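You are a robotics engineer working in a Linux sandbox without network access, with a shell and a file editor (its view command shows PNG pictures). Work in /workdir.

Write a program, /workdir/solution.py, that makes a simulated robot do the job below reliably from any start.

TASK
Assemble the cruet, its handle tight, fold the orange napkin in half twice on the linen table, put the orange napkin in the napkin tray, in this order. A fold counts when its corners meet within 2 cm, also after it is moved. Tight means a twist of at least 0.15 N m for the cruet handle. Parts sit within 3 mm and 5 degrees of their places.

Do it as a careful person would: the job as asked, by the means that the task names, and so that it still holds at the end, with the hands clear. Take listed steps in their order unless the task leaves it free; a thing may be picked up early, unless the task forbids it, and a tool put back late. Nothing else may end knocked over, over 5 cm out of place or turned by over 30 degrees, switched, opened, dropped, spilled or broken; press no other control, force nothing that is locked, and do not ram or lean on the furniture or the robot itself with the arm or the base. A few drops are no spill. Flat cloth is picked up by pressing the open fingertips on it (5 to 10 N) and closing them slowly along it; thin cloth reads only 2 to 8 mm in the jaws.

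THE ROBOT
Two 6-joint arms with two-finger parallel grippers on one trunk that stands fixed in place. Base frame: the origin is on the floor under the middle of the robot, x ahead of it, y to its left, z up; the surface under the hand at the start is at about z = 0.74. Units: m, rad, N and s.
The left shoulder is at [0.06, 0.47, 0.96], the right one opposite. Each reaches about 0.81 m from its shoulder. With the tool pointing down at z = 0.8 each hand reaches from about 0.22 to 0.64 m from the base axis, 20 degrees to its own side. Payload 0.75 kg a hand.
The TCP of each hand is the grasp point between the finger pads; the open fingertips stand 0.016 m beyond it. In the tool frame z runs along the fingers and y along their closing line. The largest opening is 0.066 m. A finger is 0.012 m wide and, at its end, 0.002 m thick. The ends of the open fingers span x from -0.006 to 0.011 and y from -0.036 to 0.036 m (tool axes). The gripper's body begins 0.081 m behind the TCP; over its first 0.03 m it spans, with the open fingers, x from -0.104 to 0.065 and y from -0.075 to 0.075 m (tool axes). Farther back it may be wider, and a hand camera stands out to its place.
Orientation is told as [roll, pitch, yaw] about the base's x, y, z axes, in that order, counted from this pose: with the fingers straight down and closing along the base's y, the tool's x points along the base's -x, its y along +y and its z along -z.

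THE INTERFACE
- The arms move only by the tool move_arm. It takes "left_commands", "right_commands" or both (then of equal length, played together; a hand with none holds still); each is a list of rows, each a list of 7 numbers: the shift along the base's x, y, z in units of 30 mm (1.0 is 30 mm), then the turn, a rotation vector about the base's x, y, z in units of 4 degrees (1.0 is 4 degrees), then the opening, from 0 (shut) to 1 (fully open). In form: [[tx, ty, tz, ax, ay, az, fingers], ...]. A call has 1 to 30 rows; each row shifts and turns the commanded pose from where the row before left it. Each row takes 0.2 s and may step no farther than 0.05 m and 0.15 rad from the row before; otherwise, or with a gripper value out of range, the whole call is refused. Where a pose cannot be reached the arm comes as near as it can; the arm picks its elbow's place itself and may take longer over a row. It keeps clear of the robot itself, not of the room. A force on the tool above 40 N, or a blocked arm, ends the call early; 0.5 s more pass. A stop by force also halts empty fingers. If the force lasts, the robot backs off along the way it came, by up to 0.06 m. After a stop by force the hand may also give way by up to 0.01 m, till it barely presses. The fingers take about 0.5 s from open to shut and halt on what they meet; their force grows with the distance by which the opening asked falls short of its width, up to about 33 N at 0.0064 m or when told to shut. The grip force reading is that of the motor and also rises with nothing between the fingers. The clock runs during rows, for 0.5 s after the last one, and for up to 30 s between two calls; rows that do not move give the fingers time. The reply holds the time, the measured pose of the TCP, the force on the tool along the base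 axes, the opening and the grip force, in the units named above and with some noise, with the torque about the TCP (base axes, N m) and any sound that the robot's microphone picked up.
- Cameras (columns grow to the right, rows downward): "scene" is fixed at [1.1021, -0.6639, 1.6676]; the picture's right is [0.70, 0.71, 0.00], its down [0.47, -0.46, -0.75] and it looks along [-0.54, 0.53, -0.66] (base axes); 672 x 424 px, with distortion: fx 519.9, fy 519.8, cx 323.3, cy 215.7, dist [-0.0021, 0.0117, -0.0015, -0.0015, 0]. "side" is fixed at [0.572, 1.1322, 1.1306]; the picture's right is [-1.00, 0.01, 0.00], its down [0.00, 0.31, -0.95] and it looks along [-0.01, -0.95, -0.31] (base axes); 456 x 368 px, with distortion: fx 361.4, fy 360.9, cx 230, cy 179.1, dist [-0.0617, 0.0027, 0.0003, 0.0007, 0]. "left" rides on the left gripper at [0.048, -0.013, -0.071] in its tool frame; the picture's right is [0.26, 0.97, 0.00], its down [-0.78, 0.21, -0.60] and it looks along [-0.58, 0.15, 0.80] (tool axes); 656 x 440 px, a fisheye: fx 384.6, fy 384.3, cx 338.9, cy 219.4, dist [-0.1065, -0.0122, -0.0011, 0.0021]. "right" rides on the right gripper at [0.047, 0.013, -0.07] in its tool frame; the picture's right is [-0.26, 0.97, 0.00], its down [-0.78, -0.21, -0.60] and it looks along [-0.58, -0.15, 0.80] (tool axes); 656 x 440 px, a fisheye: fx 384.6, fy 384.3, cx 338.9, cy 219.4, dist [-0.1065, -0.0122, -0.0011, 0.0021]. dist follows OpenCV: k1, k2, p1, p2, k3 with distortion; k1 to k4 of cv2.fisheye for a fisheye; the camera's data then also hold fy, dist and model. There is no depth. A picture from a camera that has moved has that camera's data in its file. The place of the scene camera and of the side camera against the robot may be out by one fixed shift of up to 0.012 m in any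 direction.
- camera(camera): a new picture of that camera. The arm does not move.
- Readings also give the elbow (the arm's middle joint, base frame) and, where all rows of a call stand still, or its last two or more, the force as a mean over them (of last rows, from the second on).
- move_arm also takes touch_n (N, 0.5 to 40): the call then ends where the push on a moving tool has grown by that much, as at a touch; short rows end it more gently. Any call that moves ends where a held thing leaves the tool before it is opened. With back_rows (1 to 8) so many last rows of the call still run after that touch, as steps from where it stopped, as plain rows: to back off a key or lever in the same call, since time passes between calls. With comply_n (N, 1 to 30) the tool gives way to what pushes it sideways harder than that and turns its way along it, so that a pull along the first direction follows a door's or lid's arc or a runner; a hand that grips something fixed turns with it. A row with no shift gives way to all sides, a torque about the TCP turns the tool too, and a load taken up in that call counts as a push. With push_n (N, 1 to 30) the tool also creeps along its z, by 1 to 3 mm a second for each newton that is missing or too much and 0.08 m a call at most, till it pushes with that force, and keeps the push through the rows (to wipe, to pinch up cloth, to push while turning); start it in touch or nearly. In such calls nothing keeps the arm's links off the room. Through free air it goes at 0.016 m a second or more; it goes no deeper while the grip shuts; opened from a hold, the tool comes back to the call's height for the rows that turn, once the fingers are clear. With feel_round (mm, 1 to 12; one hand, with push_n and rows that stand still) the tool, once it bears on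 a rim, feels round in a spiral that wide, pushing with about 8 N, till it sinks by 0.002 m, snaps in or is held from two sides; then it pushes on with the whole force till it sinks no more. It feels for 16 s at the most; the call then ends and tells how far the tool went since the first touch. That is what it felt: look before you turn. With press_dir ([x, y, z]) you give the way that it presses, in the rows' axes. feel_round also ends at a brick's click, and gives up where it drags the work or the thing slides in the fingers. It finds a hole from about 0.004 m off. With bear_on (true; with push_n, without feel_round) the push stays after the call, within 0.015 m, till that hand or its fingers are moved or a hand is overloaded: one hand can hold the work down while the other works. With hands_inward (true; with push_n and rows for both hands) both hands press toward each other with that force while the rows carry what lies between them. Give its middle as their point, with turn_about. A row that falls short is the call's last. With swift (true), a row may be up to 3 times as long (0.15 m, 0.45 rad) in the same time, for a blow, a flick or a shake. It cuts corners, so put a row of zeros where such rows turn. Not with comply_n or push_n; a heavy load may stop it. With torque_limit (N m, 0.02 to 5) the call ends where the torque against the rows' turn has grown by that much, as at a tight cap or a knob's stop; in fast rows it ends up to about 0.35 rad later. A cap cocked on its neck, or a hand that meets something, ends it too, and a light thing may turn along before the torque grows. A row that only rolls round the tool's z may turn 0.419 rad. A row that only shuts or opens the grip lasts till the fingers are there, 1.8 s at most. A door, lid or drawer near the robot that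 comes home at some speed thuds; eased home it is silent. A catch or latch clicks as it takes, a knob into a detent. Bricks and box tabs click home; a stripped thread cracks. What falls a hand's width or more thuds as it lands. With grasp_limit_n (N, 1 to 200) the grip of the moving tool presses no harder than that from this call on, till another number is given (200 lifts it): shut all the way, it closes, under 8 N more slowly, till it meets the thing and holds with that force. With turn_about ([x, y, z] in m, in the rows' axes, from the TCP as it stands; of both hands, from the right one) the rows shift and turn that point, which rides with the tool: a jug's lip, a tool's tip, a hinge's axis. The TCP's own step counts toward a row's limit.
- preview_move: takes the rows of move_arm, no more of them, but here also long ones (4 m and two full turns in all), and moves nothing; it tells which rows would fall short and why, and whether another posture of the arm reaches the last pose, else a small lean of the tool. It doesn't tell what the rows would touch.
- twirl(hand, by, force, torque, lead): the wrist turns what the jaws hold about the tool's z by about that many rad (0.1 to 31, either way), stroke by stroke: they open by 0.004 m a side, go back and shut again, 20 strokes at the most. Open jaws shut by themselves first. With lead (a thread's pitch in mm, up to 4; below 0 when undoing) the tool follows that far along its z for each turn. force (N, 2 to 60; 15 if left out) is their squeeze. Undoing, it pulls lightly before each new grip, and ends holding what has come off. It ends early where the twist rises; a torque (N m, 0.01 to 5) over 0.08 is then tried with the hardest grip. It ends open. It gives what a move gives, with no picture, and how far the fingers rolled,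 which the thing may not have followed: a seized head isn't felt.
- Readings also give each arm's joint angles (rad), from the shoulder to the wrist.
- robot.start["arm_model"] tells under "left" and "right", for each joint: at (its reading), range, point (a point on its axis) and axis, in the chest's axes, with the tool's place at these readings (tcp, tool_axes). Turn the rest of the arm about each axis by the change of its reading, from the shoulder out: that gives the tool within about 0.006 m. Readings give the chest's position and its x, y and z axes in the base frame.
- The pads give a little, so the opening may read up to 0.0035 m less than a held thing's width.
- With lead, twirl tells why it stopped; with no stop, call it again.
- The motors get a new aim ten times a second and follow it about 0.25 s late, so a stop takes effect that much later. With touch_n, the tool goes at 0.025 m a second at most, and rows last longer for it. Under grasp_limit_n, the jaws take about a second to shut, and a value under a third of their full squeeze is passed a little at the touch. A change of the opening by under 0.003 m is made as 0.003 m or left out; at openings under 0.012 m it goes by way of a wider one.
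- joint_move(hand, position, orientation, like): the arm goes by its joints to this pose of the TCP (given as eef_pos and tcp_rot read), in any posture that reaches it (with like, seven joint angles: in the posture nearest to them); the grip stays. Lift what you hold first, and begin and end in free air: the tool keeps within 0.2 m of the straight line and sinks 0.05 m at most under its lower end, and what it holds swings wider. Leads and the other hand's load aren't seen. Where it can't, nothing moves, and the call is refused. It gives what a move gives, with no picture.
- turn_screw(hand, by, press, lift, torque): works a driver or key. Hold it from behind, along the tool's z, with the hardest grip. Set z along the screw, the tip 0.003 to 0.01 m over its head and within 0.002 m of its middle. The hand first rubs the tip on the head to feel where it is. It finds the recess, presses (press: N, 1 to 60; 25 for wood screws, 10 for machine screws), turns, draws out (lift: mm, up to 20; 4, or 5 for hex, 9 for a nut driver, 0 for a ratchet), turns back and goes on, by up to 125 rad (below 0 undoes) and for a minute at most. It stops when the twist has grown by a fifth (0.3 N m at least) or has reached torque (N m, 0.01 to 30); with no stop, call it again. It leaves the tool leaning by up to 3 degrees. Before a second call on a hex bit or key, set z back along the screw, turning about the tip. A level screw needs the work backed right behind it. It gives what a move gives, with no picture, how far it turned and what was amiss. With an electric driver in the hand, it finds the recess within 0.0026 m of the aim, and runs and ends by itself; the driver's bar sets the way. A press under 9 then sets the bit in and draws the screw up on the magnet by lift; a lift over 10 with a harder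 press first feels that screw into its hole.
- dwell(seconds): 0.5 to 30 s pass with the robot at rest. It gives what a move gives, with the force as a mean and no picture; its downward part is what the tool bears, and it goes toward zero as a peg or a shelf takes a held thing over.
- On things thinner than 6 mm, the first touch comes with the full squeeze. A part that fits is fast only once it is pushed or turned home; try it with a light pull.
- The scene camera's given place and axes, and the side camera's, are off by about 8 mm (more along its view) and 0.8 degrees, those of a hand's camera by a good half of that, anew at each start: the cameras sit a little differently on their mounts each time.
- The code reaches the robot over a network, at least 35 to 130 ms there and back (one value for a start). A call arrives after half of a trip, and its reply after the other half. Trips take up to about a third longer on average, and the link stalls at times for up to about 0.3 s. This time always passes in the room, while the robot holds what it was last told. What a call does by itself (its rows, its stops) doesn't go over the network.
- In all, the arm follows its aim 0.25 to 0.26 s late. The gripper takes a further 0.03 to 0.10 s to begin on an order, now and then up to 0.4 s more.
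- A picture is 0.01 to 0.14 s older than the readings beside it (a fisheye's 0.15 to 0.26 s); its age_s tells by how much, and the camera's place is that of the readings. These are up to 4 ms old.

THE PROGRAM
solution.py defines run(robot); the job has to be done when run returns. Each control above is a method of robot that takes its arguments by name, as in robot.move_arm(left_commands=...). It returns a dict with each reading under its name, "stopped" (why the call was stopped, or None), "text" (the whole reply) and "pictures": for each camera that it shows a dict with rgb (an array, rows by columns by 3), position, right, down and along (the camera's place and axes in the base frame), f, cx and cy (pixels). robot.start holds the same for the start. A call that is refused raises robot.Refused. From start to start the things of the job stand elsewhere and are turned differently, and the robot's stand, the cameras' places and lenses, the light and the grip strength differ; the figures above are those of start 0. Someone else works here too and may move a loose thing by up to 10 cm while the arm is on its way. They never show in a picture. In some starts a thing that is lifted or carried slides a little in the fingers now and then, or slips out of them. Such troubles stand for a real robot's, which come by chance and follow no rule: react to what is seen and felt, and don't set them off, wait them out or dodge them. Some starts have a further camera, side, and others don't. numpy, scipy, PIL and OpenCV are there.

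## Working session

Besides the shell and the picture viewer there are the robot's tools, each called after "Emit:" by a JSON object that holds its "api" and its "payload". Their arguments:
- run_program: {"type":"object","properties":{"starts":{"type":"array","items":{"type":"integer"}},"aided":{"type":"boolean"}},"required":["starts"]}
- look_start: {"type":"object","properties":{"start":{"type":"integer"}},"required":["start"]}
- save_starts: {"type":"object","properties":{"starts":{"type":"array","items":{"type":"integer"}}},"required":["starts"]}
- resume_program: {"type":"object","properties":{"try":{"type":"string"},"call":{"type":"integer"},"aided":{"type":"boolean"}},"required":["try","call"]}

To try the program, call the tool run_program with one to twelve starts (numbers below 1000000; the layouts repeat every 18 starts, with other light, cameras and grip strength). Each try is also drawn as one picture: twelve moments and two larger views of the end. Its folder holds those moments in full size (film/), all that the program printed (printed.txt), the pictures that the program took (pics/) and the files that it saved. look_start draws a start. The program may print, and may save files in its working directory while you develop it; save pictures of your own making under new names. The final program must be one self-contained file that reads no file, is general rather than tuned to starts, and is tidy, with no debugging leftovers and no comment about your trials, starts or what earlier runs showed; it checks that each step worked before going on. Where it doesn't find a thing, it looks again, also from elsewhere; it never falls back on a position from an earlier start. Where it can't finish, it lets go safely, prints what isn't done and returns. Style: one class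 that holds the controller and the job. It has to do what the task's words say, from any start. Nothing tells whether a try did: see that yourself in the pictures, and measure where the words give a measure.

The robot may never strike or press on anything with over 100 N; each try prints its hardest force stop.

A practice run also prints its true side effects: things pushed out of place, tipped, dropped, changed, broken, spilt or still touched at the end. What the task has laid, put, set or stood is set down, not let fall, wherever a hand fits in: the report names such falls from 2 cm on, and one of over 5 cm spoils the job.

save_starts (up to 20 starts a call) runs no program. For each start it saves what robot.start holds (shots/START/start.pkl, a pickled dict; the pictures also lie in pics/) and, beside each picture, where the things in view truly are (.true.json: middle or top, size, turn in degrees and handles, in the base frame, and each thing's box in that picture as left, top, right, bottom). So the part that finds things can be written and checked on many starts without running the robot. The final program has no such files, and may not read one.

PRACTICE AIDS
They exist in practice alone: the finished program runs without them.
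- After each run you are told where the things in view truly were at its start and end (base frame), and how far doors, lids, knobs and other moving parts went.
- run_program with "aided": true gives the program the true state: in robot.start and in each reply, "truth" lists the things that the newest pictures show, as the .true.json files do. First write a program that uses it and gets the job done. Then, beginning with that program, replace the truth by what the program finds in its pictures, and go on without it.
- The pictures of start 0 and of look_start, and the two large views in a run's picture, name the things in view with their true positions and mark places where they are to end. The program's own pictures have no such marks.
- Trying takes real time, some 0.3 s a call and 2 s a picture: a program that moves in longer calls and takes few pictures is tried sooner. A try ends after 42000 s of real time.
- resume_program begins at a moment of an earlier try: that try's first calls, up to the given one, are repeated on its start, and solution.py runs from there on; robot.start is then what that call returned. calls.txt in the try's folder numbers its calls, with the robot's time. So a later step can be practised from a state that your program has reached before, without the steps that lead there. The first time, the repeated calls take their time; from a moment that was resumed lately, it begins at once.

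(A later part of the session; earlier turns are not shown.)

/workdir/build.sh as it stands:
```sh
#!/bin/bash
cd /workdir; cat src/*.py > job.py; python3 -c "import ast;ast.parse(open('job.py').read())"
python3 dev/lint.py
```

```bash
cd /workdir && ./build.sh && cp job.py solution.py && cat src/70_napkin.py
```

```text
    # ---- Taking hold of cloth ----

    def press(self, hand, pose):
        """Go down from a pose until the fingertips press with about 7 N; returns the place that they are kept from."""
        self.settle(hand, pose, TIPS, 0.0015)
        level, depth = self.tips(hand)[2], 0.012
        for _ in range(4):
            self.lower(hand, depth, step=0.004)
            level -= depth
            depth = 0.0045 - (self.tips(hand)[2] - level)
            if depth < 0.0008:
                break
        return at_height(self.tips(hand), level)

    def outward(self, hand, place):
        return bearing(heading(place - self.arms[hand].true.points[0]))

    def shut(self, hand, poses, openings):
        """Shut the fingers slowly on the napkin while the hand goes through poses."""
        self.taken[hand] = poses[-1]
        if self.follow({hand: poses}, rest=5, openings=openings):
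            self.set_opening([hand], 0, rows=6)
            self.reset_aim(hand)

    def pinch(self, hand, poses, openings, give=0.0):
        """Press the fingertips down from the first pose and shut them slowly, along the others."""
        (place, tool), self.arms[hand].opening = poses[0], openings[0]
        self.move({hand: (place + 0.06 * UP, tool)})
        self.check_unmoved([hand])
        self.move({hand: (place + 0.005 * UP, tool)}, step=0.02)
        shift = self.press(hand, poses[0]) - place - tool @ TIPS + give - 0.003 * self.outward(hand, place)
        self.shut(hand, [(place + shift, tool) for place, tool in poses], openings)
        self.check_hold([hand])

    def nip(self, hand, spot, yaw):
        """Pinch up a pleat that runs along yaw."""
        self.pinch(hand, [self.tips_at(hand, spot + 0.009 * UP, pointing_down(yaw))] * 7, np.linspace(0.044, 0, 7))

    def scoop(self, hand, spot, yaw, tilts):
        """Take up an edge on the left of yaw: one finger rests on a spot while the other sweeps the edge up to it."""
        openings = np.linspace(0.064, 0, 9)
        poses = [self.tips_at(hand, off(Record(origin=spot, yaw=yaw), 0, opening / 2, 0.01),
                              turn(-tilt * bearing(yaw)) @ pointing_down(yaw))
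                 for opening, tilt in zip(openings, np.linspace(*tilts, 9))]
        self.pinch(hand, poses, openings, 0.003 * bearing(yaw - np.pi / 2))

    def spade_pose(self, hand, corner, style, ahead, aside, height=0.006, progress=1.0, swivel=0.0):
        """The pose with one finger slanting above the other, the lower one's tip ahead and inboard of a corner."""
        side, (slant, roll) = SIDE[hand], [np.interp(progress, (0, 1), angles) for angles in (style.slants, style.rolls)]
        tool = pitched(hand, corner.yaw - side * (slant + swivel), style.pitch - swivel / 8, 0.0, style.spin - side * roll)
        tips = off(corner, ahead, -side * aside, height) + (style.opening / 2 + 0.002) * upper_side(tool)
        return tips - tool @ TIPS, tool

    def slip_under(self, hand, corner, style, entry):
        """Slip the lower finger under a raised edge, so far from its corner, and slide it to where it is to grip."""
        self.arms[hand].opening = style.opening
        goals = [{hand: self.spade_pose(hand, corner, style, *point)} for point in (
            (-0.02, entry - 0.008, 0.035, 0), (-0.022, entry, style.height, 0), (0.018, entry, style.height, 0),
            (0.018, max(entry - 0.04, style.grip[1]), 0.006, 0.67), style.grip)]
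        self.move(*goals[:2])
        self.move(*goals[2:], step=0.01)

    def margin(self, hand, corner, style):
        """How far the cloth reaches outward from the lower finger; somewhat too far if its edge is out of sight."""
        (ahead, aside), outward = style.grip, np.arange(0, 0.045, 0.001)
        line = np.array([[off(corner, ahead + 0.01, SIDE[hand] * (out - aside), 0.007) for out in outward]])
        votes = cloth_votes(self.look(hand), line)[0]
        return outward[votes > 0].max(initial=0 if (votes < 0).any() else aside + 0.009)

    def grip_corner(self, hand, corner, style):
        """Shift along the edge that lies on the lower finger until its corner is where it should be, and grip."""
        for _ in range(5):
            excess = self.margin(hand, corner, style) - style.grip[1]
            shift = 0.0 if -0.0125 < excess < 0.0055 else excess
            if shift:
                corner.origin = off(corner, 0, SIDE[hand] * shift)
                self.move({hand: self.spade_pose(hand, corner, style, *style.grip)}, step=0.005)
            if shift <= 0:
                break
        self.grips[hand] = Record(margin=style.grip[1] + excess - shift, spin=style.spin)
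        self.shut_on_lower_finger(hand, corner, style)

    def shut_on_lower_finger(self, hand, corner, style):
        place, tool = self.spade_pose(hand, corner, style, *style.grip, swivel=style.swivel)
        if style.swivel:
            self.move({hand: (place, tool)}, step=0.01)
        openings = np.linspace(style.opening, 0, 7)
        self.shut(hand, [(place + (opening - style.opening) / 2 * upper_side(tool), tool) for opening in openings], openings)

    def hover(self, hand, corner, style, height):
        spot = off(corner, 0, SIDE[hand] * (height - 0.05), height)
        self.move({hand: self.holding(hand, spot, pitched(hand, corner.yaw, 0.15, style.lean, style.spin))}, step=0.035)

    def find_corner(self, hand, corner, style):
        """The place of a corner, seen from close above."""
        side, self.arms[hand].opening = SIDE[hand], OPENING
        self.hover(hand, corner, style, 0.06)
        seen = fit_edges([self.look(hand)], corner, [(0.06, 0), (0, 0), (0, -0.04 * side)][::side], 0.05, 0.5)
        if not seen:
            raise Missed("a corner of the napkin is not where it should be")
        return seen.origin

    def take_corner(self, hand, corner, style, raised_points):
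        """Grip a corner flat, by way of the point of its hem that the other hand raises for each try."""
        for closeness, raised in zip((1.0, 0.85), raised_points):
            place = self.find_corner(hand, corner, style)
            corner = Record(origin=place, yaw=heading(raised - place) + SIDE[hand] * np.pi / 2)
            self.check_hold(set(HANDS) - {hand})
            self.slip_under(hand, corner, style, norm((raised - place)[:2]) - closeness * style.gap)
            self.grip_corner(hand, corner, style)
            if self.holds_cloth(hand):
                return corner
            self.lift_off([hand])
        raise Missed("a corner of the napkin could not be gripped")

    def holding(self, hand, spot, tool, way=None):
        """The pose with the fingertips at a spot, leaning that way, or from the shoulder, as far as it takes to reach."""
        axis = np.cross(self.outward(hand, spot) if way is None else way, UP)
        poses = [(spot - leaning @ TIPS, leaning) for leaning in (turn(lean * axis) @ tool for lean in np.arange(0, 1.1, 0.03))]
        return next((pose for pose in poses if self.reaches(hand, pose)), poses[-1])

    def holds_cloth(self, hand):
        return 0.0008 < self.width(hand) < 0.014

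    def check_hold(self, hands):
        if not all(map(self.holds_cloth, hands)):
            raise Missed("the napkin is not in the fingers")

    def drop_flaps(self, poses, way, width):
        """Open the hands with the fingers on the cloth's side at rest, so that the held corners fall flat that way."""
        openings = np.linspace(0, width, 5)
        paths = {}
        for hand, (place, tool) in poses.items():
            aside = at_height(tool[:, 1] * np.sign(tool[:, 1] @ way), abs(tool[2, 1]))
            paths[hand] = [self.holding(hand, place + tool @ TIPS + opening / 2 * aside, tool) for opening in openings]
        self.follow(paths, rest=3, openings=openings)
        self.lift_off(poses, 0.004 * way)

    def lift_off(self, hands, shift=0.0):
        self.move(*[{hand: self.holding(hand, self.tips(hand) + shift + rise * UP, self.pose(hand)[1]) for hand in hands}
                    for rise in (0.005, 0.08)], step=0.015)

    def let_go(self, hands):
        self.set_opening(hands, 0.06)
        self.lift_off(hands)

    def set_down(self):
        """Take what the hands hold of the napkin back to where they took it, let it go and draw the hands out."""
        poses = {hand: (place + 0.025 * UP, tool) for hand, (place, tool) in self.taken.items()
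                 if self.arms[hand].opening == 0 and self.holds_cloth(hand)}
        for hand in set(HANDS) - set(poses):
            self.draw_out(hand)
        if poses:
            self.move(poses, step=0.015)
            self.set_opening(poses, 0.055)
        for hand in poses:
            self.draw_out(hand)

    def draw_out(self, hand):
        self.lift_off([hand], -0.045 * at_height(self.pose(hand)[1][:, 2], 0))

    # ---- Folding the napkin ----

    def slide_napkin(self, hem):
        """Draw the open napkin by its leading half until its near hem lies where both hands can slip under it."""
        def at(hand, frame, height):
            spot = off(frame, 0.255 if shift[0] > -0.015 else 0.06, 0.135 * SIDE[hand], height)
            return self.tips_at(hand, spot, pointing_down(heading(self.outward(hand, spot))))

        shift, spin = OPEN_HEM.origin - hem.origin, OPEN_HEM.yaw - hem.yaw
        self.set_opening(HANDS, 0.015, rows=1)
        self.move({hand: at(hand, hem, 0.07) for hand in HANDS})
        self.check_unmoved(HANDS)
        self.move({hand: at(hand, hem, 0.02) for hand in HANDS})
        frames = [Record(origin=hem.origin + t * shift, yaw=hem.yaw + t * spin) for t in np.linspace(0, 1, 20)]
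        levels = {hand: self.press(hand, at(hand, hem, 0.01))[2] - TABLE_Z for hand in HANDS}
        self.follow({hand: [at(hand, frame, levels[hand]) for frame in frames] for hand in HANDS}, push_n=4)
        self.lift_off(HANDS)

    def take_hem(self, hem):
        """Take the near hem by its corners: each hand in turn raises it for the other."""
        self.nip("left", off(hem, 0.012), hem.yaw)
        tool = turn(-0.65 * bearing(hem.yaw)) @ pointing_down(hem.yaw - 0.25)
        self.move({"left": self.holding("left", off(hem, 0.02, 0, 0.06), tool)}, step=0.015)
        corner = Record(origin=off(hem, -0.015, -0.135), yaw=hem.yaw - 0.1)
        self.take_corner("right", corner, UNDER_PLEAT, repeat(off(hem, 0.008)))
        self.let_go(["left"])
        corner = Record(origin=off(hem, -0.035, 0.12), yaw=hem.yaw + 0.14)
        self.hover("left", corner, UNDER_CORNER, 0.1)
        self.take_corner("left", corner, UNDER_CORNER, self.raise_corner(hem))

    def raise_corner(self, hem):
        """Hold the right corner up so that the hem hangs taut from it, farther out each time."""
        for aside in (0.147, 0.175):
            spot = off(hem, 0.04, self.grips["right"].margin - aside, 0.16)
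            self.move({"right": self.holding("right", spot, pitched("right", 0.3, -0.1, 0.3))})
            yield spot - 0.022 * bearing(hem.yaw)

    def off_centre(self):
        """How far left of the held hem's middle the middle between the hands is."""
        return (self.grips["right"].margin - self.grips["left"].margin) / 2

    def hem_poses(self, hem, ahead, height, pitch=0.0, lean=0.28):
        """Poses that hold the hem by its corners, ahead of the line on which it is to lie."""
        return {hand: self.holding(hand, off(hem, ahead, self.off_centre() + SIDE[hand] * self.span / 2, height),
                                   pitched(hand, hem.yaw, pitch, lean, grip.spin), bearing(hem.yaw) if pitch < 0 else None)
                for hand, grip in self.grips.items()}

    def lower_hem(self, hem, by_corners=True):
        """The hem that lies on the table under the hands, found by its corners or else by its line alone."""
        views = [self.look(camera) for camera in ("scene", *HANDS)]
        if by_corners:
            return fit_edges(views, hem, [(0.04, HALF), (0, HALF), (0, -HALF), (0.04, -HALF)], 0.03, 0.12) or hem
        line = fit_edges(views, hem, [(0, HALF - 0.02), (0, 0.02 - HALF)], 0.03, 0.08) or hem
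        return Record(origin=off(hem, (line.origin - hem.origin) @ bearing(line.yaw)), yaw=line.yaw)

    def stretch(self, hem, length, *point):
        """Part the hands until the edge between them holds them back."""
        for self.span in length - sum(grip.margin for grip in self.grips.values()) + np.arange(-0.012, 0.05, 0.007):
            self.move(self.hem_poses(hem, *point), step=0.018, rest=2)
            lag = self.span - norm(self.tips("left") - self.tips("right"))
            if lag > 0.005:
                break
        self.span -= lag - 0.002
        self.check_hold(HANDS)

    def hang(self):
        """Lift the napkin over the place where it is to lie."""
        self.stretch(OPEN_HEM, 2 * HALF, 0.05, 0.13)
        self.move(self.hem_poses(OPEN_HEM, 0.09, 0.35), self.hem_poses(FOLDED_HEM, -0.02, 0.35), step=0.02, rest=10)

    def lay_leg(self, hem, leg):
        """Lead the held hem along a leg that is aimed at the lower hem; returns the last poses."""
        aim = Record(origin=off(hem, *HEM_AIM[:2]), yaw=hem.yaw + HEM_AIM[2])
        path = [self.hem_poses(aim, *point) for point in leg]
        self.move(*path, step=0.012)
        self.check_hold(HANDS)
        return path[-1]

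    def lay_folded(self):
        """Lay the lower half of the hanging napkin down and bring the upper half back, anew if that drags it along."""
        hem = Record(origin=off(FOLDED_HEM, 0.003, -0.008), yaw=FOLDED_HEM.yaw + 0.015)
        self.lay_leg(hem, LAYING_OUT)
        hem = self.lower_hem(hem, by_corners=False)
        for leg in (LAYING_BACK, LAYING_ANEW, LAYING_ANEW):
            self.lay_leg(hem, leg)
            before = self.lower_hem(hem)
            poses = self.lay_leg(before, LAYING_DOWN)
            limit = Record(origin=off(before, -0.014), yaw=before.yaw)
            hem = self.lower_hem(limit)
            if all((off(hem, 0, left) - limit.origin) @ bearing(limit.yaw) > -0.001 for left in (-HALF, HALF)):
                break
        self.drop_flaps(poses, -bearing(before.yaw), 0.04)

    def take_pair(self, fold, pair):
        """The left hand scoops up the fold and raises the strip's end for the right to grip its two open corners."""
        fold.origin = self.find_corner("left", fold, UNDER_PAIR)
        self.scoop("left", off(fold, 0.017, -0.034), fold.yaw, next(self.bites))
        top, tool = off(fold, 0.023, -0.05, 0.058), turn(-0.8 * bearing(fold.yaw)) @ pointing_down(fold.yaw)
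        self.move({"left": self.holding("left", top, tool)}, step=0.015)
        self.check_lifted("left", off(fold, 0.012, -0.04), off(fold, 0.012, -0.075))
        pair.origin = self.take_corner("right", pair, UNDER_FOLD, repeat(top - 0.02 * bearing(fold.yaw))).origin

    def take_fold(self, fold, pair):
        """The left hand lets the fold go and grips its corner flat, by way of the hem that the right now raises."""
        tool = pitched("right", pair.yaw + UNDER_FOLD.slants[1] + UNDER_FOLD.swivel, 0.7, 0.0, -0.1)
        poses = {"left": self.holding("left", off(fold, 0.015, -0.055, 0.04), self.pose("left")[1])}
        self.move({"right": self.holding("right", off(pair, *UNDER_FOLD.grip, 0.02), tool), **poses}, step=0.01)
        self.drop_flaps(poses, bearing(fold.yaw + np.pi / 2), 0.05)
        fold = Record(origin=off(fold, -0.015, -0.01), yaw=fold.yaw)
        self.hover("left", fold, UNDER_PAIR, 0.08)
        self.move({"right": self.holding("right", off(pair, 0.024, 0.046, 0.06), tool)}, step=0.01)
        self.check_lifted("right", off(pair, 0.025, 0.015), off(pair, 0.025, 0.045))
        self.take_corner("left", fold, UNDER_PAIR, repeat(off(pair, 0.004, 0.046)))

    def far_end(self, end, radius):
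        """The strip's end that lies on the table, found by its two free corners."""
        half = STRIP / 2
        views, pair = [self.look(camera) for camera in ("scene", *HANDS)], Record(origin=off(end, 0, -half), yaw=end.yaw)
        pair = fit_edges(views, pair, [(-0.08, 0), (0, 0), (0, 0.16)], radius, 4 * radius) or pair
        return Record(origin=off(pair, END_AIM[0], END_AIM[1] - self.span / 2), yaw=pair.yaw + 0.01)

    def flip_end(self):
        """Draw the strip within reach by its near end and turn that end over onto the far one."""
        end = FAR_END
        self.stretch(end, STRIP, -0.17, 0.09, 0.2, 0.42)
        if self.span > STRIP - 0.022:
            raise Missed("the napkin's layers have parted")
        for leg, radius in zip(FLIPPING, (0.0, 0.07, 0.03)):
            self.check_hold(HANDS)
            end = self.far_end(end, radius) if radius else end
            self.move(*[self.hem_poses(end, *point, 0.42) for point in leg], step=0.012)
        self.drop_flaps(self.hem_poses(end, *FLIPPING[-1][-1], 0.42), bearing(end.yaw), 0.04)

    def near_hem(self):
        napkin = self.find_napkin(SPREAD)
        return Record(origin=napkin.corners[:2].mean(0), yaw=heading(napkin.corners[0] - napkin.corners[1]) - np.pi / 2)

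    def first_fold(self):
        hem = self.near_hem()
        for slack in (0.015, 0.03):
            if norm(hem.origin - OPEN_HEM.origin) > slack or abs(hem.yaw - OPEN_HEM.yaw) > 3.5 * slack:
                self.slide_napkin(hem)
                hem = self.near_hem()
        self.take_hem(hem)
        self.hang()
        self.lay_folded()
        self.find_napkin(HALVED)

    def second_fold(self):
        strip = self.find_napkin(HALVED)
        fold, pair = [Record(origin=corner, yaw=strip.yaw) for corner in strip.corners[:2]]
        self.take_pair(fold, pair)
        self.take_fold(fold, pair)
        self.flip_end()
        self.find_napkin(QUARTERED)

    # ---- Putting the napkin away ----

    def take_side(self, square):
        """Grip all layers flat at the middle of the first fold, which the right hand raises by the second."""
        spine = Record(origin=square.corners[0], yaw=square.yaw)
        side = Record(origin=off(spine, HALF), yaw=spine.yaw - np.pi / 2)
        self.scoop("right", off(spine, 0.045, -0.028), spine.yaw + np.pi / 2, (0.04, 0.08))
        self.move({"right": self.holding("right", off(spine, 0.04, -0.035, 0.055), pitched("right", spine.yaw, 0.55, 0.4))}, step=0.01)
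        self.move({"left": self.spade_pose("left", side, UNDER_SIDE, -0.08, 0.06, 0.12)}, step=0.035)
        self.slip_under("left", side, UNDER_SIDE, 0.105)
        self.move({"right": self.holding("right", off(spine, 0.04, -0.035, 0.02), pitched("right", spine.yaw, 0.55, 0.4))}, step=0.01)
        self.shut_on_lower_finger("left", side, UNDER_SIDE)
        self.check_hold(["left"])
        self.drop_flaps({"right": self.pose("right")}, -bearing(spine.yaw), 0.05)
        self.move({"right": self.holding("right", off(spine, 0, -0.25, 0.22), pointing_down(0.9))}, step=0.04)
        return side

    def lay_in_tray(self, side, tray):
        """Draw the folded napkin over the tray's rim and lay it down on the floor of the tray."""
        def at(spot, yaw, pitch):
            return {"left": self.holding("left", spot, pitched("left", yaw, pitch, 0.0, UNDER_SIDE.spin))}

        path = [at(off(tray, ahead, 0, height), tray.yaw - np.pi, pitch) for ahead, height, pitch in CARRYING]
        self.move(at(self.tips("left") + 0.03 * UP, side.yaw, 0.7), *path, step=0.012)
        self.drop_flaps(path[-1], bearing(tray.yaw), 0.03)

    def put_away(self):
        tray = self.find_tray()
        side = self.take_side(self.find_napkin(QUARTERED))
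        again = square_rim([self.look("scene")], tray.origin)
        if again and again.merit > SURE and norm(again.origin - tray.origin) > 0.025:
            tray = again
        self.lay_in_tray(side, tray)
        inside = (self.find_napkin(QUARTERED).points - tray.origin) @ turn(UP * tray.yaw)[:, :2]
        if np.mean(np.abs(inside).max(1) < RIM / 2) < 0.95:
            raise Unfinished("the napkin is not within the tray's rim")
```

```bash
cd /workdir && cat src/10_head.py src/30_control.py src/80_run.py
```

```text
"""Assemble the cruet, fold the orange napkin twice and lay it in the napkin tray."""
import re
from itertools import cycle, repeat
from types import SimpleNamespace as Record

import cv2
import numpy as np
from scipy.optimize import least_squares
from scipy.spatial.transform import Rotation

HANDS = ("left", "right")
UP = np.array([0.0, 0.0, 1.0])
UPRIGHT = np.eye(3)
FINGERS_DOWN = np.diag([-1.0, 1.0, -1.0])
JOINTS = [0, 1, 3, 4, 5, 6]           # the readings that belong to real joints
OPENING = 0.066
TIP = 0.016                           # fingertips beyond the TCP
TIPS = np.array([0.0033, 0, TIP])     # their middle, in the tool frame
TABLE_Z = 0.74
TRAY_Z = TABLE_Z + 0.004              # floor of the cruet tray
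CLOTH_Z = TABLE_Z + 0.001
SIDE = {"left": 1, "right": -1}

# A joint rests off its aim by its sag and its friction; both grow with gravity's lever (m).
SAG = np.array([0.0, 0.026, 0.018, 0.063, 0.040, 0.0])
FRICTION = np.array([0.0045, 0.001, 0.0, 0.0033, 0.0024, 0.0057])
FRICTION_BY_LEVER = np.array([0.0, 0.0154, 0.028, 0.058, 0.018, 0.0])

# How far an arm may be from its model (joints, shift, base tilt, turn of its camera), and the scene camera.
ARM_DOUBT = np.r_[np.radians([1.2, 0.5, 0.5, 3, 3, 3]), [0.004] * 3, np.radians([0.3, 0.3, 0.4, 0.4, 0.4])]
SCENE_DOUBT = np.r_[[0.01] * 3, [0.012] * 3]

# How far a thing's place (3) and turn (3) may be from where it is expected.
ROUGH = [0.02, 0.02, 0.01, 0.06, 0.06, 0.2]
STANDING = [0.01, 0.01, 0.0015, 0.002, 0.002, 0.1]
FALLEN = [0.01, 0.01, 0.001, 0.015, 0.015, 0.2]
GRIPPED = [0.005, 0.001, 0.005, 0.004, 0.04, 0.001]

# Merits of a match between a shape and a picture.
LIKELY, SURE = 0.45, 0.6
NO_MATCH = Record(merit=0.0)

# Straight edges of a finger's silhouette and two convex blocks that cover it:
# tool frame, y counted outward from the pad.
FINGER_EDGES = np.array([[(15.48, 17.39, -20), (8.2, 1.69, 16)],
                         [(7.5, 0.07, 15.86), (-1, 0.07, 15.86)],
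                         [(-1.62, 0.07, 15.86), (-15.74, 3.94, -25)]]) / 1000
FINGER_BLOCKS = np.array([
    [(8.5, 0, 16), (-2, 0, 16), (8.5, 2, 16), (-2, 2, 16),
     (20, 5, -42), (20, 28, -42), (-22, 5, -42), (-22, 28, -42)],
    [(-22, 5, -42), (-22, 30, -42), (28, 6, -45), (28, 32, -45),
     (28, 7, -64), (28, 32, -64), (-32, 8, -70), (-32, 45, -70)]]) / 1000


def turned_shape(solids, circles, rims=()):
    """A thing made of upright tubes (x, y, inner r, outer r, z0, z1) with circular edges (x, y, r, z)."""
    return Record(solids=np.array(solids) / 1000, circles=np.array([*rims, *circles]) / 1000, rims=len(rims))


def cruet_part(colour, seat, height, grip_z, waist, shape, profile):
    """seat: its place on the stand; grip_z, waist: the heights at which it is gripped standing and fallen over;
    shape, profile: its edges from above and from the side."""
    return Record(colour=colour, seat=np.array(seat), height=height, grip_z=grip_z, waist=waist,
                  shape=shape, profile=profile, radius=shape.solids[0, 3])


def pot(colour, x, y, r):
    body, shoulder, cap = (0, 0, 0, r, 0, 46), (0, 0, 0, 0.9 * r, 47, 50.5), (0, 0, 0, 0.8 * r, 52, 58)
    cap_edges = [(0, 0, 0.8 * r, 58), (0, 0, 0.8 * r, 52)]
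    return cruet_part(colour, (x, y, 0.012), 0.062, 0.02, 0.025,
                      turned_shape([body, cap], cap_edges + [(0, 0, r, 46), (0, 0, r, 1.3)]),
                      turned_shape([body, shoulder, cap], cap_edges + [(0, 0, r, 0.8)]))


COLUMN = turned_shape([(0, 0, 0, 10.3, 0, 55)], [(0, 0, 10.3, 55), (0, 0, 3.1, 55), (0, 0, 10.3, 0)])
HANDLE = turned_shape([(0, 0, 0, 12.5, 20, 35.7), (0, 0, 0, 11, 0, 10.5), (0, 0, 0, 9, 36, 39)],
                      [(0, 0, 12.5, 35.7), (0, 0, 12.5, 20), (0, 0, 11, 10.5), (0, 0, 11, 0)])
HANDLE_PROFILE = turned_shape([(0, 0, 0, 12.7, 21.5, 36), (0, 0, 0, 10.8, 0, 12.3), (0, 0, 0, 4.5, 12.3, 19)],
                              [(0, 0, 12.7, 36), (0, 0, 12.7, 21.5), (0, 0, 10.8, 12.3), (0, 0, 10.8, 0)])
PARTS = {"column": cruet_part("brown", (0, 0, 0.012), 0.055, 0.02, 0.028, COLUMN, COLUMN),
         "handle": cruet_part("gold", (0, 0, 0.067), 0.041, 0.007, 0.026, HANDLE, HANDLE_PROFILE),
         "mustard": pot("gold", -0.0333, -0.0333, 23.9), "oregano": pot("green", -0.0333, 0.0333, 18.4),
         "pepper": pot("black", 0.0333, 0.0333, 20.9), "salt": pot("white", 0.0333, -0.0333, 16)}
POTS = ("mustard", "oregano", "pepper", "salt")
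RINGS = [(*PARTS[name].seat[:2] * 1000, PARTS[name].radius * 1000 + 4) for name in POTS]
RING_Z = 0.024
ROD_Z = 0.078
THREAD_Z = 0.070
CLEAR_Z = TRAY_Z + ROD_Z + 0.013      # above all of the cruet but its fitted handle
STAND_RADIUS = 0.0764
STAND = turned_shape(
    [(0, 0, 0, 76.4, 9, 12), (0, 0, 0, 2.8, 12, 76)] + [(x, y, r - 3.5, r, 12, 24) for x, y, r in RINGS],
    [(0, 0, 76.4, 12.3)] + [(x, y, r - inset, z) for x, y, r in RINGS for inset, z in ((3.5, 24), (0, 12.3), (3.5, 12))],
    [(x, y, r, 24) for x, y, r in RINGS])
BRASS = np.array([0.3, 0.7, -0.8])    # colour weights under which a ring's rim stands out

# Where a fallen part is stood up again: on the open table, with the hand tipping square to the arm.
RIGHTING = Record(origin=np.array([0.42, -0.06, CLOTH_Z]), yaw=-0.72, lean=0.87)

# Strokes that screw the handle on; for the last one the pads, which hold best, lie on its knob.
RUN_DOWN = Record(angle=4.0, step=0.135, grip_z=0.01, push=0.003, torque=0.06)
NIP_UP = Record(angle=0.6, step=0.03, grip_z=0.022, push=0.007, torque=0.22)
TIGHT = 0.15

HALF = 0.177                          # of the napkin's side
RIM, RIM_Z = 0.23, TABLE_Z + 0.03     # the napkin tray's rim

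# Where the arms reach well: the middle of the open napkin's near hem and of the folded one's, each facing
# into the cloth, and the point to which the strip's end is drawn before it is turned over.
OPEN_HEM = Record(origin=np.array([0.352, -0.01, CLOTH_Z]), yaw=0.0)
FOLDED_HEM = Record(origin=np.array([0.456, -0.1, CLOTH_Z]), yaw=0.94)
FAR_END = Record(origin=np.array([0.48, -0.05, CLOTH_Z]), yaw=-0.25)
STRIP = 0.168

# How the napkin lies after no, one and two folds.
SPREAD = Record(name="open", size=(2 * HALF, 2 * HALF), yaw=OPEN_HEM.yaw)
HALVED = Record(name="folded in half", size=(2 * HALF, HALF), yaw=FOLDED_HEM.yaw - np.pi / 2)
QUARTERED = Record(name="folded twice", size=(HALF, HALF), yaw=FAR_END.yaw)

# Cloth gives as it is laid, so a held hem is aimed this far off the lower one (ahead, left, turn), and a held end
# with its left fingers this far off the lower end's open corners.
HEM_AIM = (-0.003, 0.0, -0.013)
END_AIM = (0.008, 0.146)


def under(slants, rolls, gap=0.03, opening=0.06, height=0.005, grip=(0.025, 0.024), swivel=0.0, lean=0.0,
          pitch=0.78, spin=0.0):
    """A way to slip the lower finger under a raised hem.

    slants, rolls: of the hand against the hem, as it enters and as it grips; gap: from the raised point;
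    height: of the lower finger's tip; grip: how far from the corner's two edges; swivel: further slant for the grip;
    lean: of the hand as it looks for the corner; pitch, spin: of the tool."""
    return Record(**locals())


UNDER_PLEAT = under((0.65, 0.25), (0.5, 0.0), opening=0.055)
UNDER_CORNER = under((0.78, 0.3), (0.6, 0.0), gap=0.074, opening=OPENING, height=0.007)
UNDER_FOLD = under((0.7, 0.5), (0.8, 0.0), gap=0.008, height=0.007, grip=(0.022, 0.024), swivel=0.65)
UNDER_PAIR = under((0.79, 0.79), (0.55, 0.55), grip=(0.022, 0.024), lean=0.35, pitch=0.7, spin=np.pi)
UNDER_SIDE = under((0.28, 0.0), (0.35, 0.0), opening=0.055, grip=(0.028, 0.085), spin=np.pi)

# Tilts of the open and the shut hand with which the first fold is scooped up, in turn until both layers come.
BITES = ((0.01, 0.05), (0.035, 0.08), (-0.015, 0.025))

# Paths of the fingertips (ahead, height, pitch and the left hand's roll), with a look before each new leg.
LAYING_OUT = ((-0.02, 0.342), (0.06, 0.292), (0.16, 0.19, 0.1))
LAYING_BACK = ((0.175, 0.128, 0.2), (0.125, 0.09, 0.5), (0.065, 0.035, 0.4, 0.1))
LAYING_ANEW = ((0.1, 0.085, 0.4), (0.165, 0.16, 0.15), (0.165, 0.135, 0.2), (0.12, 0.1, 0.5), (0.065, 0.043, 0.4, 0.1))
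LAYING_DOWN = ((0.029, 0.012, 0.15),)
FLIPPING = (((-0.205, 0.17, -0.15),),
            ((-0.168, 0.158, -0.35), (-0.1, 0.092, -0.5), (-0.07, 0.06, -0.5)),
            ((-0.038, 0.022, -0.55), (-0.024, 0.006, -0.55)))
CARRYING = ((-0.17, 0.085, 0.7), (-0.06, 0.08, 0.7), (0.02, 0.05, 0.6), (0.05, 0.014, 0.3))


class Unfinished(Exception):
    """A step that could not be done."""


class Missed(Unfinished):
    """A try at the napkin that failed and may be made again."""


class Job:
    """The controller of both arms and the steps of the job."""

    def __init__(self, robot):
        self.robot = robot
        self.reading = robot.start
        self.arms = {hand: self.arm_record(hand) for hand in HANDS}
        self.stand = None             # pose of the cruet stand
        self.places = {}              # foot of each part where it was last seen
        self.handled = set()          # the parts that have been in the hand
        self.seated = set()           # the parts that are on the stand
        self.sightings = []           # views with the pixels of landmarks in them
        self.marks = {}               # where each landmark lies
        self.scene_error = np.zeros(6)
        self.held = None              # pose of the part in the right hand, in the tool frame
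        self.napkin = None            # its outline where it was last seen
        self.taken = {}               # the pose in which each hand last shut on the napkin
        self.span = 0.0               # between the fingertips that hold the napkin's hem
        self.bites = cycle(BITES)     # how the fold is scooped up next
        self.grips = {}               # how each hand holds its corner

    # ---- Arms ----

    def arm_record(self, hand):
        start = self.robot.start
        model, chest = start["arm_model"][hand], np.array(start["chest position"])
        chain = Record(rest=np.array(model["at"])[JOINTS], points=np.array(model["point"])[JOINTS] + chest,
                       axes=unit(np.array(model["axis"])[JOINTS]), tcp=np.array(model["tcp"]) + chest,
                       tool=turn(turn_vector(np.array(model["tool_axes"]).T)))
        arm = Record(read=chain, true=chain, skew=np.zeros(3), senses=np.zeros(6), aim=self.read_pose(hand),
                     opening=OPENING, ranges=np.array(model["range"])[JOINTS])
        picture = start["pictures"][hand]
        tcp, tool = arm.aim
        arm.mount = (tool.T @ (picture["position"] - tcp), tool.T @ self.camera_axes(picture))
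        return arm

    def read_pose(self, hand):
        return (np.array(self.reading[hand + "_eef_pos"]),
                Rotation.from_euler("xyz", self.reading[hand + "_tcp_rot"]).as_matrix() @ FINGERS_DOWN)

    def angles(self, hand):
        return inverse(self.arms[hand].read, self.read_pose(hand), np.array(self.reading[hand + "_joint angles"])[JOINTS])

    def pose(self, hand):
        """Where the tool truly is."""
        return forward(self.arms[hand].true, self.angles(hand))[:2]

    def tips(self, hand):
        place, tool = self.pose(hand)
        return place + tool @ TIPS

    def reaches(self, hand, pose):
        arm = self.arms[hand]
        if overreach(arm.true, pose, 0.98).any():
            return False
        angles = inverse(arm.true, pose, self.angles(hand))
        return np.minimum(angles - arm.ranges[:, 0], arm.ranges[:, 1] - angles).min() > 0.025

    def tips_at(self, hand, place, tool, axis=None):
        """The pose with the fingertips at a place; to reach it the tool leans about an axis, or its closing line."""
        axis = tool[:, 1] if axis is None else axis
        tools = [turn(lean * axis) @ tool for lean in sorted(np.arange(-35, 36) * 0.04, key=abs)]
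        poses = [(place - leaning @ TIPS, leaning) for leaning in tools if leaning[2, 2] < -0.7]
        return next((pose for pose in poses if self.reaches(hand, pose)),
                    min(poses, key=lambda pose: norm(overreach(self.arms[hand].true, pose, 0.9))))

    def width(self, hand):
        return self.reading[hand + "_grip_width"]

    def send(self, aims, **options):
        """Play commanded poses, one a row, in as many calls as it takes; returns why it stopped early, if it did."""
        for first in range(0, max(map(len, aims.values())), 30):
            stopped = self.play({hand: poses[first:first + 30] for hand, poses in aims.items()}, **options)
            if stopped:
                return stopped
        return None

    def play(self, aims, openings=(), **options):
        """One call of move_arm, keeping track of the pose and the opening that each hand is left aiming at."""
        passed = {hand: [self.arms[hand].aim] for hand in aims}
        for hand, poses in aims.items():
            arm, rows = self.arms[hand], []
            for row, (place, tool) in enumerate(poses):
                arm.opening = openings[row] if row < len(openings) else arm.opening
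                shift, spin = place - arm.aim[0], turn_vector(tool @ arm.aim[1].T)
                shift, spin = shift / max(1, norm(shift) / 0.049), spin / max(1, norm(spin) / 0.148)
                rows.append([*map(float, shift / 0.03), *map(float, spin / np.radians(4)), float(arm.opening / OPENING)])
                arm.aim = arm.aim[0] + shift, turn(spin) @ arm.aim[1]
                passed[hand].append(arm.aim)
            options[hand + "_commands"] = rows
        self.reading = self.robot.move_arm(**options)
        stopped = self.reading["stopped"] or "".join(self.reading["text"].partition("out of reach")[1:]).split("\n")[0]
        for hand in aims if stopped else ():
            arm, (place, tool) = self.arms[hand], self.read_pose(hand)
            if "row's line" in stopped or not self.reading["stopped"]:
                row = int(re.search(r"rows? (\d+)", stopped)[1])
                start, end = passed[hand][row - 1:row + 1]
                way = unit(end[0] - start[0]) * (norm(end[0] - start[0]) > 1e-6)
                arm.aim = end[0] + way * ((place - end[0]) @ way), end[1]
            else:
                arm.aim = place, tool
        return stopped

    def follow(self, paths, rest=1, **options):
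        """Lead the hands through true poses, one a row, with their joints' sag and friction made up for."""
        aims = {}
        for hand, path in paths.items():
            arm, angles, aims[hand] = self.arms[hand], self.angles(hand), []
            for pose in path:
                wanted = inverse(arm.true, pose, angles)
                arm.senses = np.clip(arm.senses + (wanted - angles) / 0.001, -1, 1)
                angles = wanted
                led = np.clip(angles + joint_lead(arm.read, angles, arm.senses), *(arm.ranges + [0.025, -0.025]).T)
                aims[hand].append(forward(arm.read, led)[:2])
            aims[hand] += aims[hand][-1:] * rest
        return self.send(aims, **options)

    def move(self, *goals, step=0.025, **options):
        """Move in straight lines through goals, each a dict of a true pose for every hand that takes part."""
        paths = {hand: [self.pose(hand)] for hand in goals[0]}
        for goal in goals:
            count = max(max(norm(goal[hand][0] - path[-1][0]) / step,
                            norm(turn_vector(goal[hand][1] @ path[-1][1].T)) / 0.11) for hand, path in paths.items())
            for hand, path in paths.items():
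                path += between(path[-1], goal[hand], int(count) + 1)
        return self.follow({hand: path[1:] for hand, path in paths.items()}, **options)

    def settle(self, hand, pose, point, within=0.0006):
        """Come down on a pose in the same way again and again, aiming off by the last miss of a point of the tool."""
        arm, (place, axes) = self.arms[hand], pose
        angles = inverse(arm.true, pose, self.angles(hand))
        arm.senses = np.where(inverse(arm.true, (place - 0.01 * UP, axes), angles) < angles, -1.0, 1.0)
        for attempt in range(8):
            angles = inverse(arm.true, (place, axes), angles)
            back = angles + joint_lead(arm.read, angles, -arm.senses) - 0.006 * arm.senses
            ahead = angles + joint_lead(arm.read, angles, arm.senses)
            self.send({hand: [forward(arm.read, back + (ahead - back) * t)[:2] for t in (0, 0, 0.6, 0.85, 1, 1)]})
            tcp, tool = self.pose(hand)
            miss = pose[0] - tcp + (pose[1] - tool) @ point
            if norm(miss * [1, 1, 0.3]) < within + 0.00005 * attempt:
                break
            place = place + miss / min(attempt + 1.3, 3)

    def lower(self, hand, depth, step=0.002, **options):
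        """Shift the aim truly straight down, so that the joints keep their lead."""
        arm = self.arms[hand]
        aim = inverse(arm.read, arm.aim, self.angles(hand))
        tcp, tool = forward(arm.true, aim)[:2]
        path = between((tcp, tool), (tcp - depth * UP, tool), min(int(abs(depth) / step) + 1, 29))
        return self.send({hand: [forward(arm.read, inverse(arm.true, pose, aim))[:2] for pose in path + path[-1:]]},
                         **options)

    def roll(self, hand, angle, step, **options):
        """Turn the wrist alone, clockwise as the tool sees it."""
        place, tool = self.arms[hand].aim
        turns = np.linspace(0, angle, int(abs(angle) / step) + 2)[1:]
        return self.send({hand: [(place, tool @ turn(UP * a)) for a in turns]}, **options)

    def unroll(self, hand):
        """Turn the wrist to the middle of its range."""
        self.roll(hand, -self.angles(hand)[5], 0.145)

    def relax(self, hand):
        """Take the lead for friction out of the aim, so that the arm stays put when shaken."""
        arm, angles = self.arms[hand], self.angles(hand)
        arm.senses = np.zeros(6)
        self.send({hand: [forward(arm.read, angles + joint_lead(arm.read, angles, arm.senses))[:2]]})

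    def stay(self, hands, rows, **options):
        return self.send({hand: [self.arms[hand].aim] * rows for hand in hands}, **options)

    def set_opening(self, hands, opening, rows=3, **options):
        for hand in hands:
            self.arms[hand].opening = min(opening, OPENING)
        return self.stay(hands, rows, **options)

    def reset_aim(self, hand):
        """In free air, give the arm an absolute aim, so that the commanded pose is known exactly."""
        place, tool = self.read_pose(hand)
        place = place + 0.01 * UP
        try:
            self.reading = self.robot.joint_move(hand=hand, position=place.tolist(),
                                                 orientation=list(self.reading[hand + "_tcp_rot"]),
                                                 like=list(self.reading[hand + "_joint angles"]))
        except self.robot.Refused:
            return
        self.arms[hand].aim = place, tool

    # ---- Cameras ----

    @staticmethod
    def camera_axes(picture):
        return turn(turn_vector(np.array([picture["right"], picture["down"], picture["along"]]).T))

    def look(self, camera):
        """A new picture with its camera's true pose and a mask of the pixels that show the room."""
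        picture = self.robot.camera(camera=camera)["pictures"][camera]
        rgb = np.asarray(picture["rgb"], np.float32)
        view = Record(camera=camera, rgb=rgb, image=cv2.GaussianBlur(255 * (rgb / 255) ** 0.75, (0, 0), 0.7),
                      focal=np.array([picture["f"], picture.get("fy", picture["f"])]),
                      centre=np.array([picture["cx"], picture["cy"]]), dist=np.array(picture.get("dist", [0.0] * 5)),
                      fisheye=picture.get("model") == "fisheye",
                      given=(np.array(picture["position"]), self.camera_axes(picture)))
        free = np.zeros(rgb.shape[:2], np.float32)
        free[1:-1, 1:-1] = 1
        if camera in HANDS:
            view.angles = self.angles(camera)
            view.place, view.axes = self.arms[camera].mount
            for side in (-1, 1):
                for block in (FINGER_BLOCKS + [0, self.width(camera) / 2, 0]) * [1, side, 1]:
                    cloud = np.linspace(block[:, None], block[None], 6).reshape(-1, 3)
                    cv2.fillConvexPoly(free, cv2.convexHull(project(view, cloud).astype(np.int32)), 0)
        view.free = cv2.erode(free, np.ones((7, 7)))
        return self.located(view)

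    def located(self, view):
        """The view with its camera's pose as the calibration now has it."""
        if view.camera in HANDS:
            arm = self.arms[view.camera]
            tcp, tool = forward(arm.true, view.angles)[:2]
            skewed = tool @ turn(arm.skew)
            view.place, view.axes = tcp + TIP * tool[:, 2] + skewed @ (arm.mount[0] - TIP * UP), skewed @ arm.mount[1]
        else:
            view.place, view.axes = view.given[0] + self.scene_error[:3], turn(self.scene_error[3:]) @ view.given[1]
        return view

    def calibrate_camera(self, hand):
        """Find the hand camera's place on the tool from the dark fingers' edges; returns the share that fits."""
        arm, view = self.arms[hand], self.look(hand)
        view.place, view.axes = arm.mount
        points, tangents = [], []
        for side in (-1, 1):
            for start, end in (FINGER_EDGES + [0, self.width(hand) / 2, 0]) * [1, side, 1]:
                points.append(np.linspace(start, end, 22)[1:-1])
                tangents.append(np.tile((end - start) * side, (20, 1)))
        points, tangents = np.vstack(points), np.vstack(tangents)
        normals = edge_normals(view, points, tangents)[1]
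        ticks = np.arange(-0.016, 0.0161, 0.001)
        shifts = np.stack(np.meshgrid(ticks, ticks[4:-4], ticks), -1).reshape(-1, 1, 3)
        pixels = project(view, points[::3] - shifts)
        light = np.log(cv2.GaussianBlur(view.rgb.max(2), (0, 0), 1.5) + 20)
        contrast = sample(light, pixels + 4 * normals[::3]) - sample(light, pixels - 4 * normals[::3])
        shift = shifts[np.clip(contrast, -0.8, 0.8).sum(1).argmax(), 0]
        for reach in (6, 3, 2):
            pixels, normals = edge_normals(view, points - shift, tangents)
            offsets, strength = find_edges(view.image, pixels, normals, reach, np.full((len(pixels), 3), -0.5))
            targets, good = pixels + normals * offsets[:, None], strength > 10
            fit = least_squares(lambda s: ((project(view, points - s) - targets) * normals).sum(1) * good, shift,
                                loss="soft_l1", f_scale=0.4, x_scale=0.001)
            shift = fit.x
        share = np.mean(good & (np.abs(fit.fun) < 1.2))
        if share > 0.6:
            arm.mount = arm.mount[0] + shift, arm.mount[1]
        return share

    def note_marks(self, view, marks):
        """Keep the pixels at which a view shows landmarks."""
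        if marks:
            self.marks.update(marks)
            self.sightings.append((view, list(marks), project(view, list(marks.values()))))

    def calibrate_arms(self):
        """Fit the arms' and cameras' errors to all landmarks seen; returns the share of sightings that agree."""
        doubt, names = np.r_[ARM_DOUBT, ARM_DOUBT, SCENE_DOUBT], list(self.marks)

        def misses(values):
            *arm_errors, self.scene_error = np.split(values[:len(doubt)] * doubt, [len(ARM_DOUBT), -6])
            for arm, errors in zip(self.arms.values(), arm_errors):
                arm.true, arm.skew = with_errors(arm.read, errors), errors[-3:]
            for name, place in zip(names, values[len(doubt):].reshape(-1, 2) / 100):
                self.marks[name] = at_height(place, self.marks[name][2])
            return np.concatenate([(project(self.located(view), [self.marks[name] for name in seen]) - pixels).ravel()
                                   for view, seen, pixels in self.sightings])

        def costs(values, scale):
            miss = misses(values)
            return np.r_[2 * np.sign(miss) * scale * np.sqrt(np.log1p((miss / scale) ** 2)), values[:len(doubt)]]

        values = np.r_[np.zeros(len(doubt)), np.ravel([self.marks[name][:2] for name in names]) * 100]
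        for scale in (20.0, 1.5):
            values = least_squares(costs, values, args=(scale,), max_nfev=25).x
        return np.mean(np.abs(misses(values)) < 2)

    # ---- The whole job ----

    def persist(self, step):
        """Do a step, beginning anew when the napkin was missed."""
        for attempts_left in (3, 2, 1, 0):
            try:
                return step()
            except Missed:
                if not attempts_left:
                    raise
                self.set_down()

    def run(self):
        steps = [("looking round", self.survey), ("assembling the cruet", self.assemble_cruet),
                 ("the napkin's first fold", self.first_fold), ("its second fold", self.second_fold),
                 ("putting it in the napkin tray", self.put_away)]
        try:
            while steps:
                self.persist(steps[0][1])
                steps.pop(0)
            print("The cruet is assembled and the folded napkin lies in its tray.")
        except (Unfinished, self.robot.Refused) as trouble:
            print(f"Stopped because {trouble}. Not done: {', '.join(name for name, _ in steps)}.")
            self.set_down()
        self.stand_back()


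def run(robot):
    Job(robot).run()
```

Emit:
{"api": "run_program", "payload": {"starts": [91]}}

```text
start 91: the program ran to its end; ended at 674 s after 415 calls; force stops 0; side effects: none; picture: runs/224_start91/film.png
truly, at the start (base frame, m): salt pot middle [0.355, -0.272, 0.775], turned -90.0 degrees; pepper pot middle [0.355, -0.342, 0.775], turned -90.0 degrees; oregano pot middle [0.433, -0.45, 0.775], turned -90.0 degrees; mustard pot middle [0.352, -0.418, 0.775], turned -90.0 degrees; cruet column middle [0.5, -0.45, 0.771], turned -90.0 degrees; cruet handle middle [0.55, -0.42, 0.764], turned -90.0 degrees; orange napkin middle [0.421, -0.033, 0.741], its own corners [[0.259, 0.16, 0.741], [0.232, -0.195, 0.741], [0.582, -0.221, 0.741], [0.609, 0.124, 0.741]], 98% lying open; linen table top [0.545, -0.02, 0.74], turned -90.0 degrees; napkin tray top [0.445, 0.32, 0.745], turned -90.0 degrees; cruet tray middle [0.445, -0.36, 0.746], turned -90.0 degrees; cruet stand middle [0.489, -0.324, 0.783], turned -90.0 degrees; napkin tray middle [0.445, 0.32, 0.755], turned -90.0 degrees
truly, at the end (base frame, m): salt pot middle [0.525, -0.354, 0.787], turned -150.0 degrees; pepper pot middle [0.525, -0.289, 0.787], turned -114.0 degrees; oregano pot middle [0.458, -0.288, 0.787], turned -103.0 degrees; mustard pot middle [0.46, -0.355, 0.787], turned -65.0 degrees; cruet column middle [0.492, -0.322, 0.783], turned -94.0 degrees; cruet handle middle [0.492, -0.322, 0.831], turned -48.0 degrees; orange napkin middle [0.445, 0.316, 0.748], its own corners [[0.53, 0.234, 0.75], [0.526, 0.229, 0.746], [0.528, 0.229, 0.746], [0.521, 0.229, 0.749]], 25% lying open; linen table top [0.545, -0.02, 0.74], turned -90.0 degrees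; napkin tray top [0.445, 0.32, 0.745], turned -90.0 degrees; napkin tray middle [0.445, 0.32, 0.755], turned -90.0 degrees; cruet tray middle [0.447, -0.359, 0.746], turned -90.0 degrees; cruet stand middle [0.492, -0.322, 0.783], turned -90.0 degrees
The cruet is assembled and the folded napkin lies in its tray.
```

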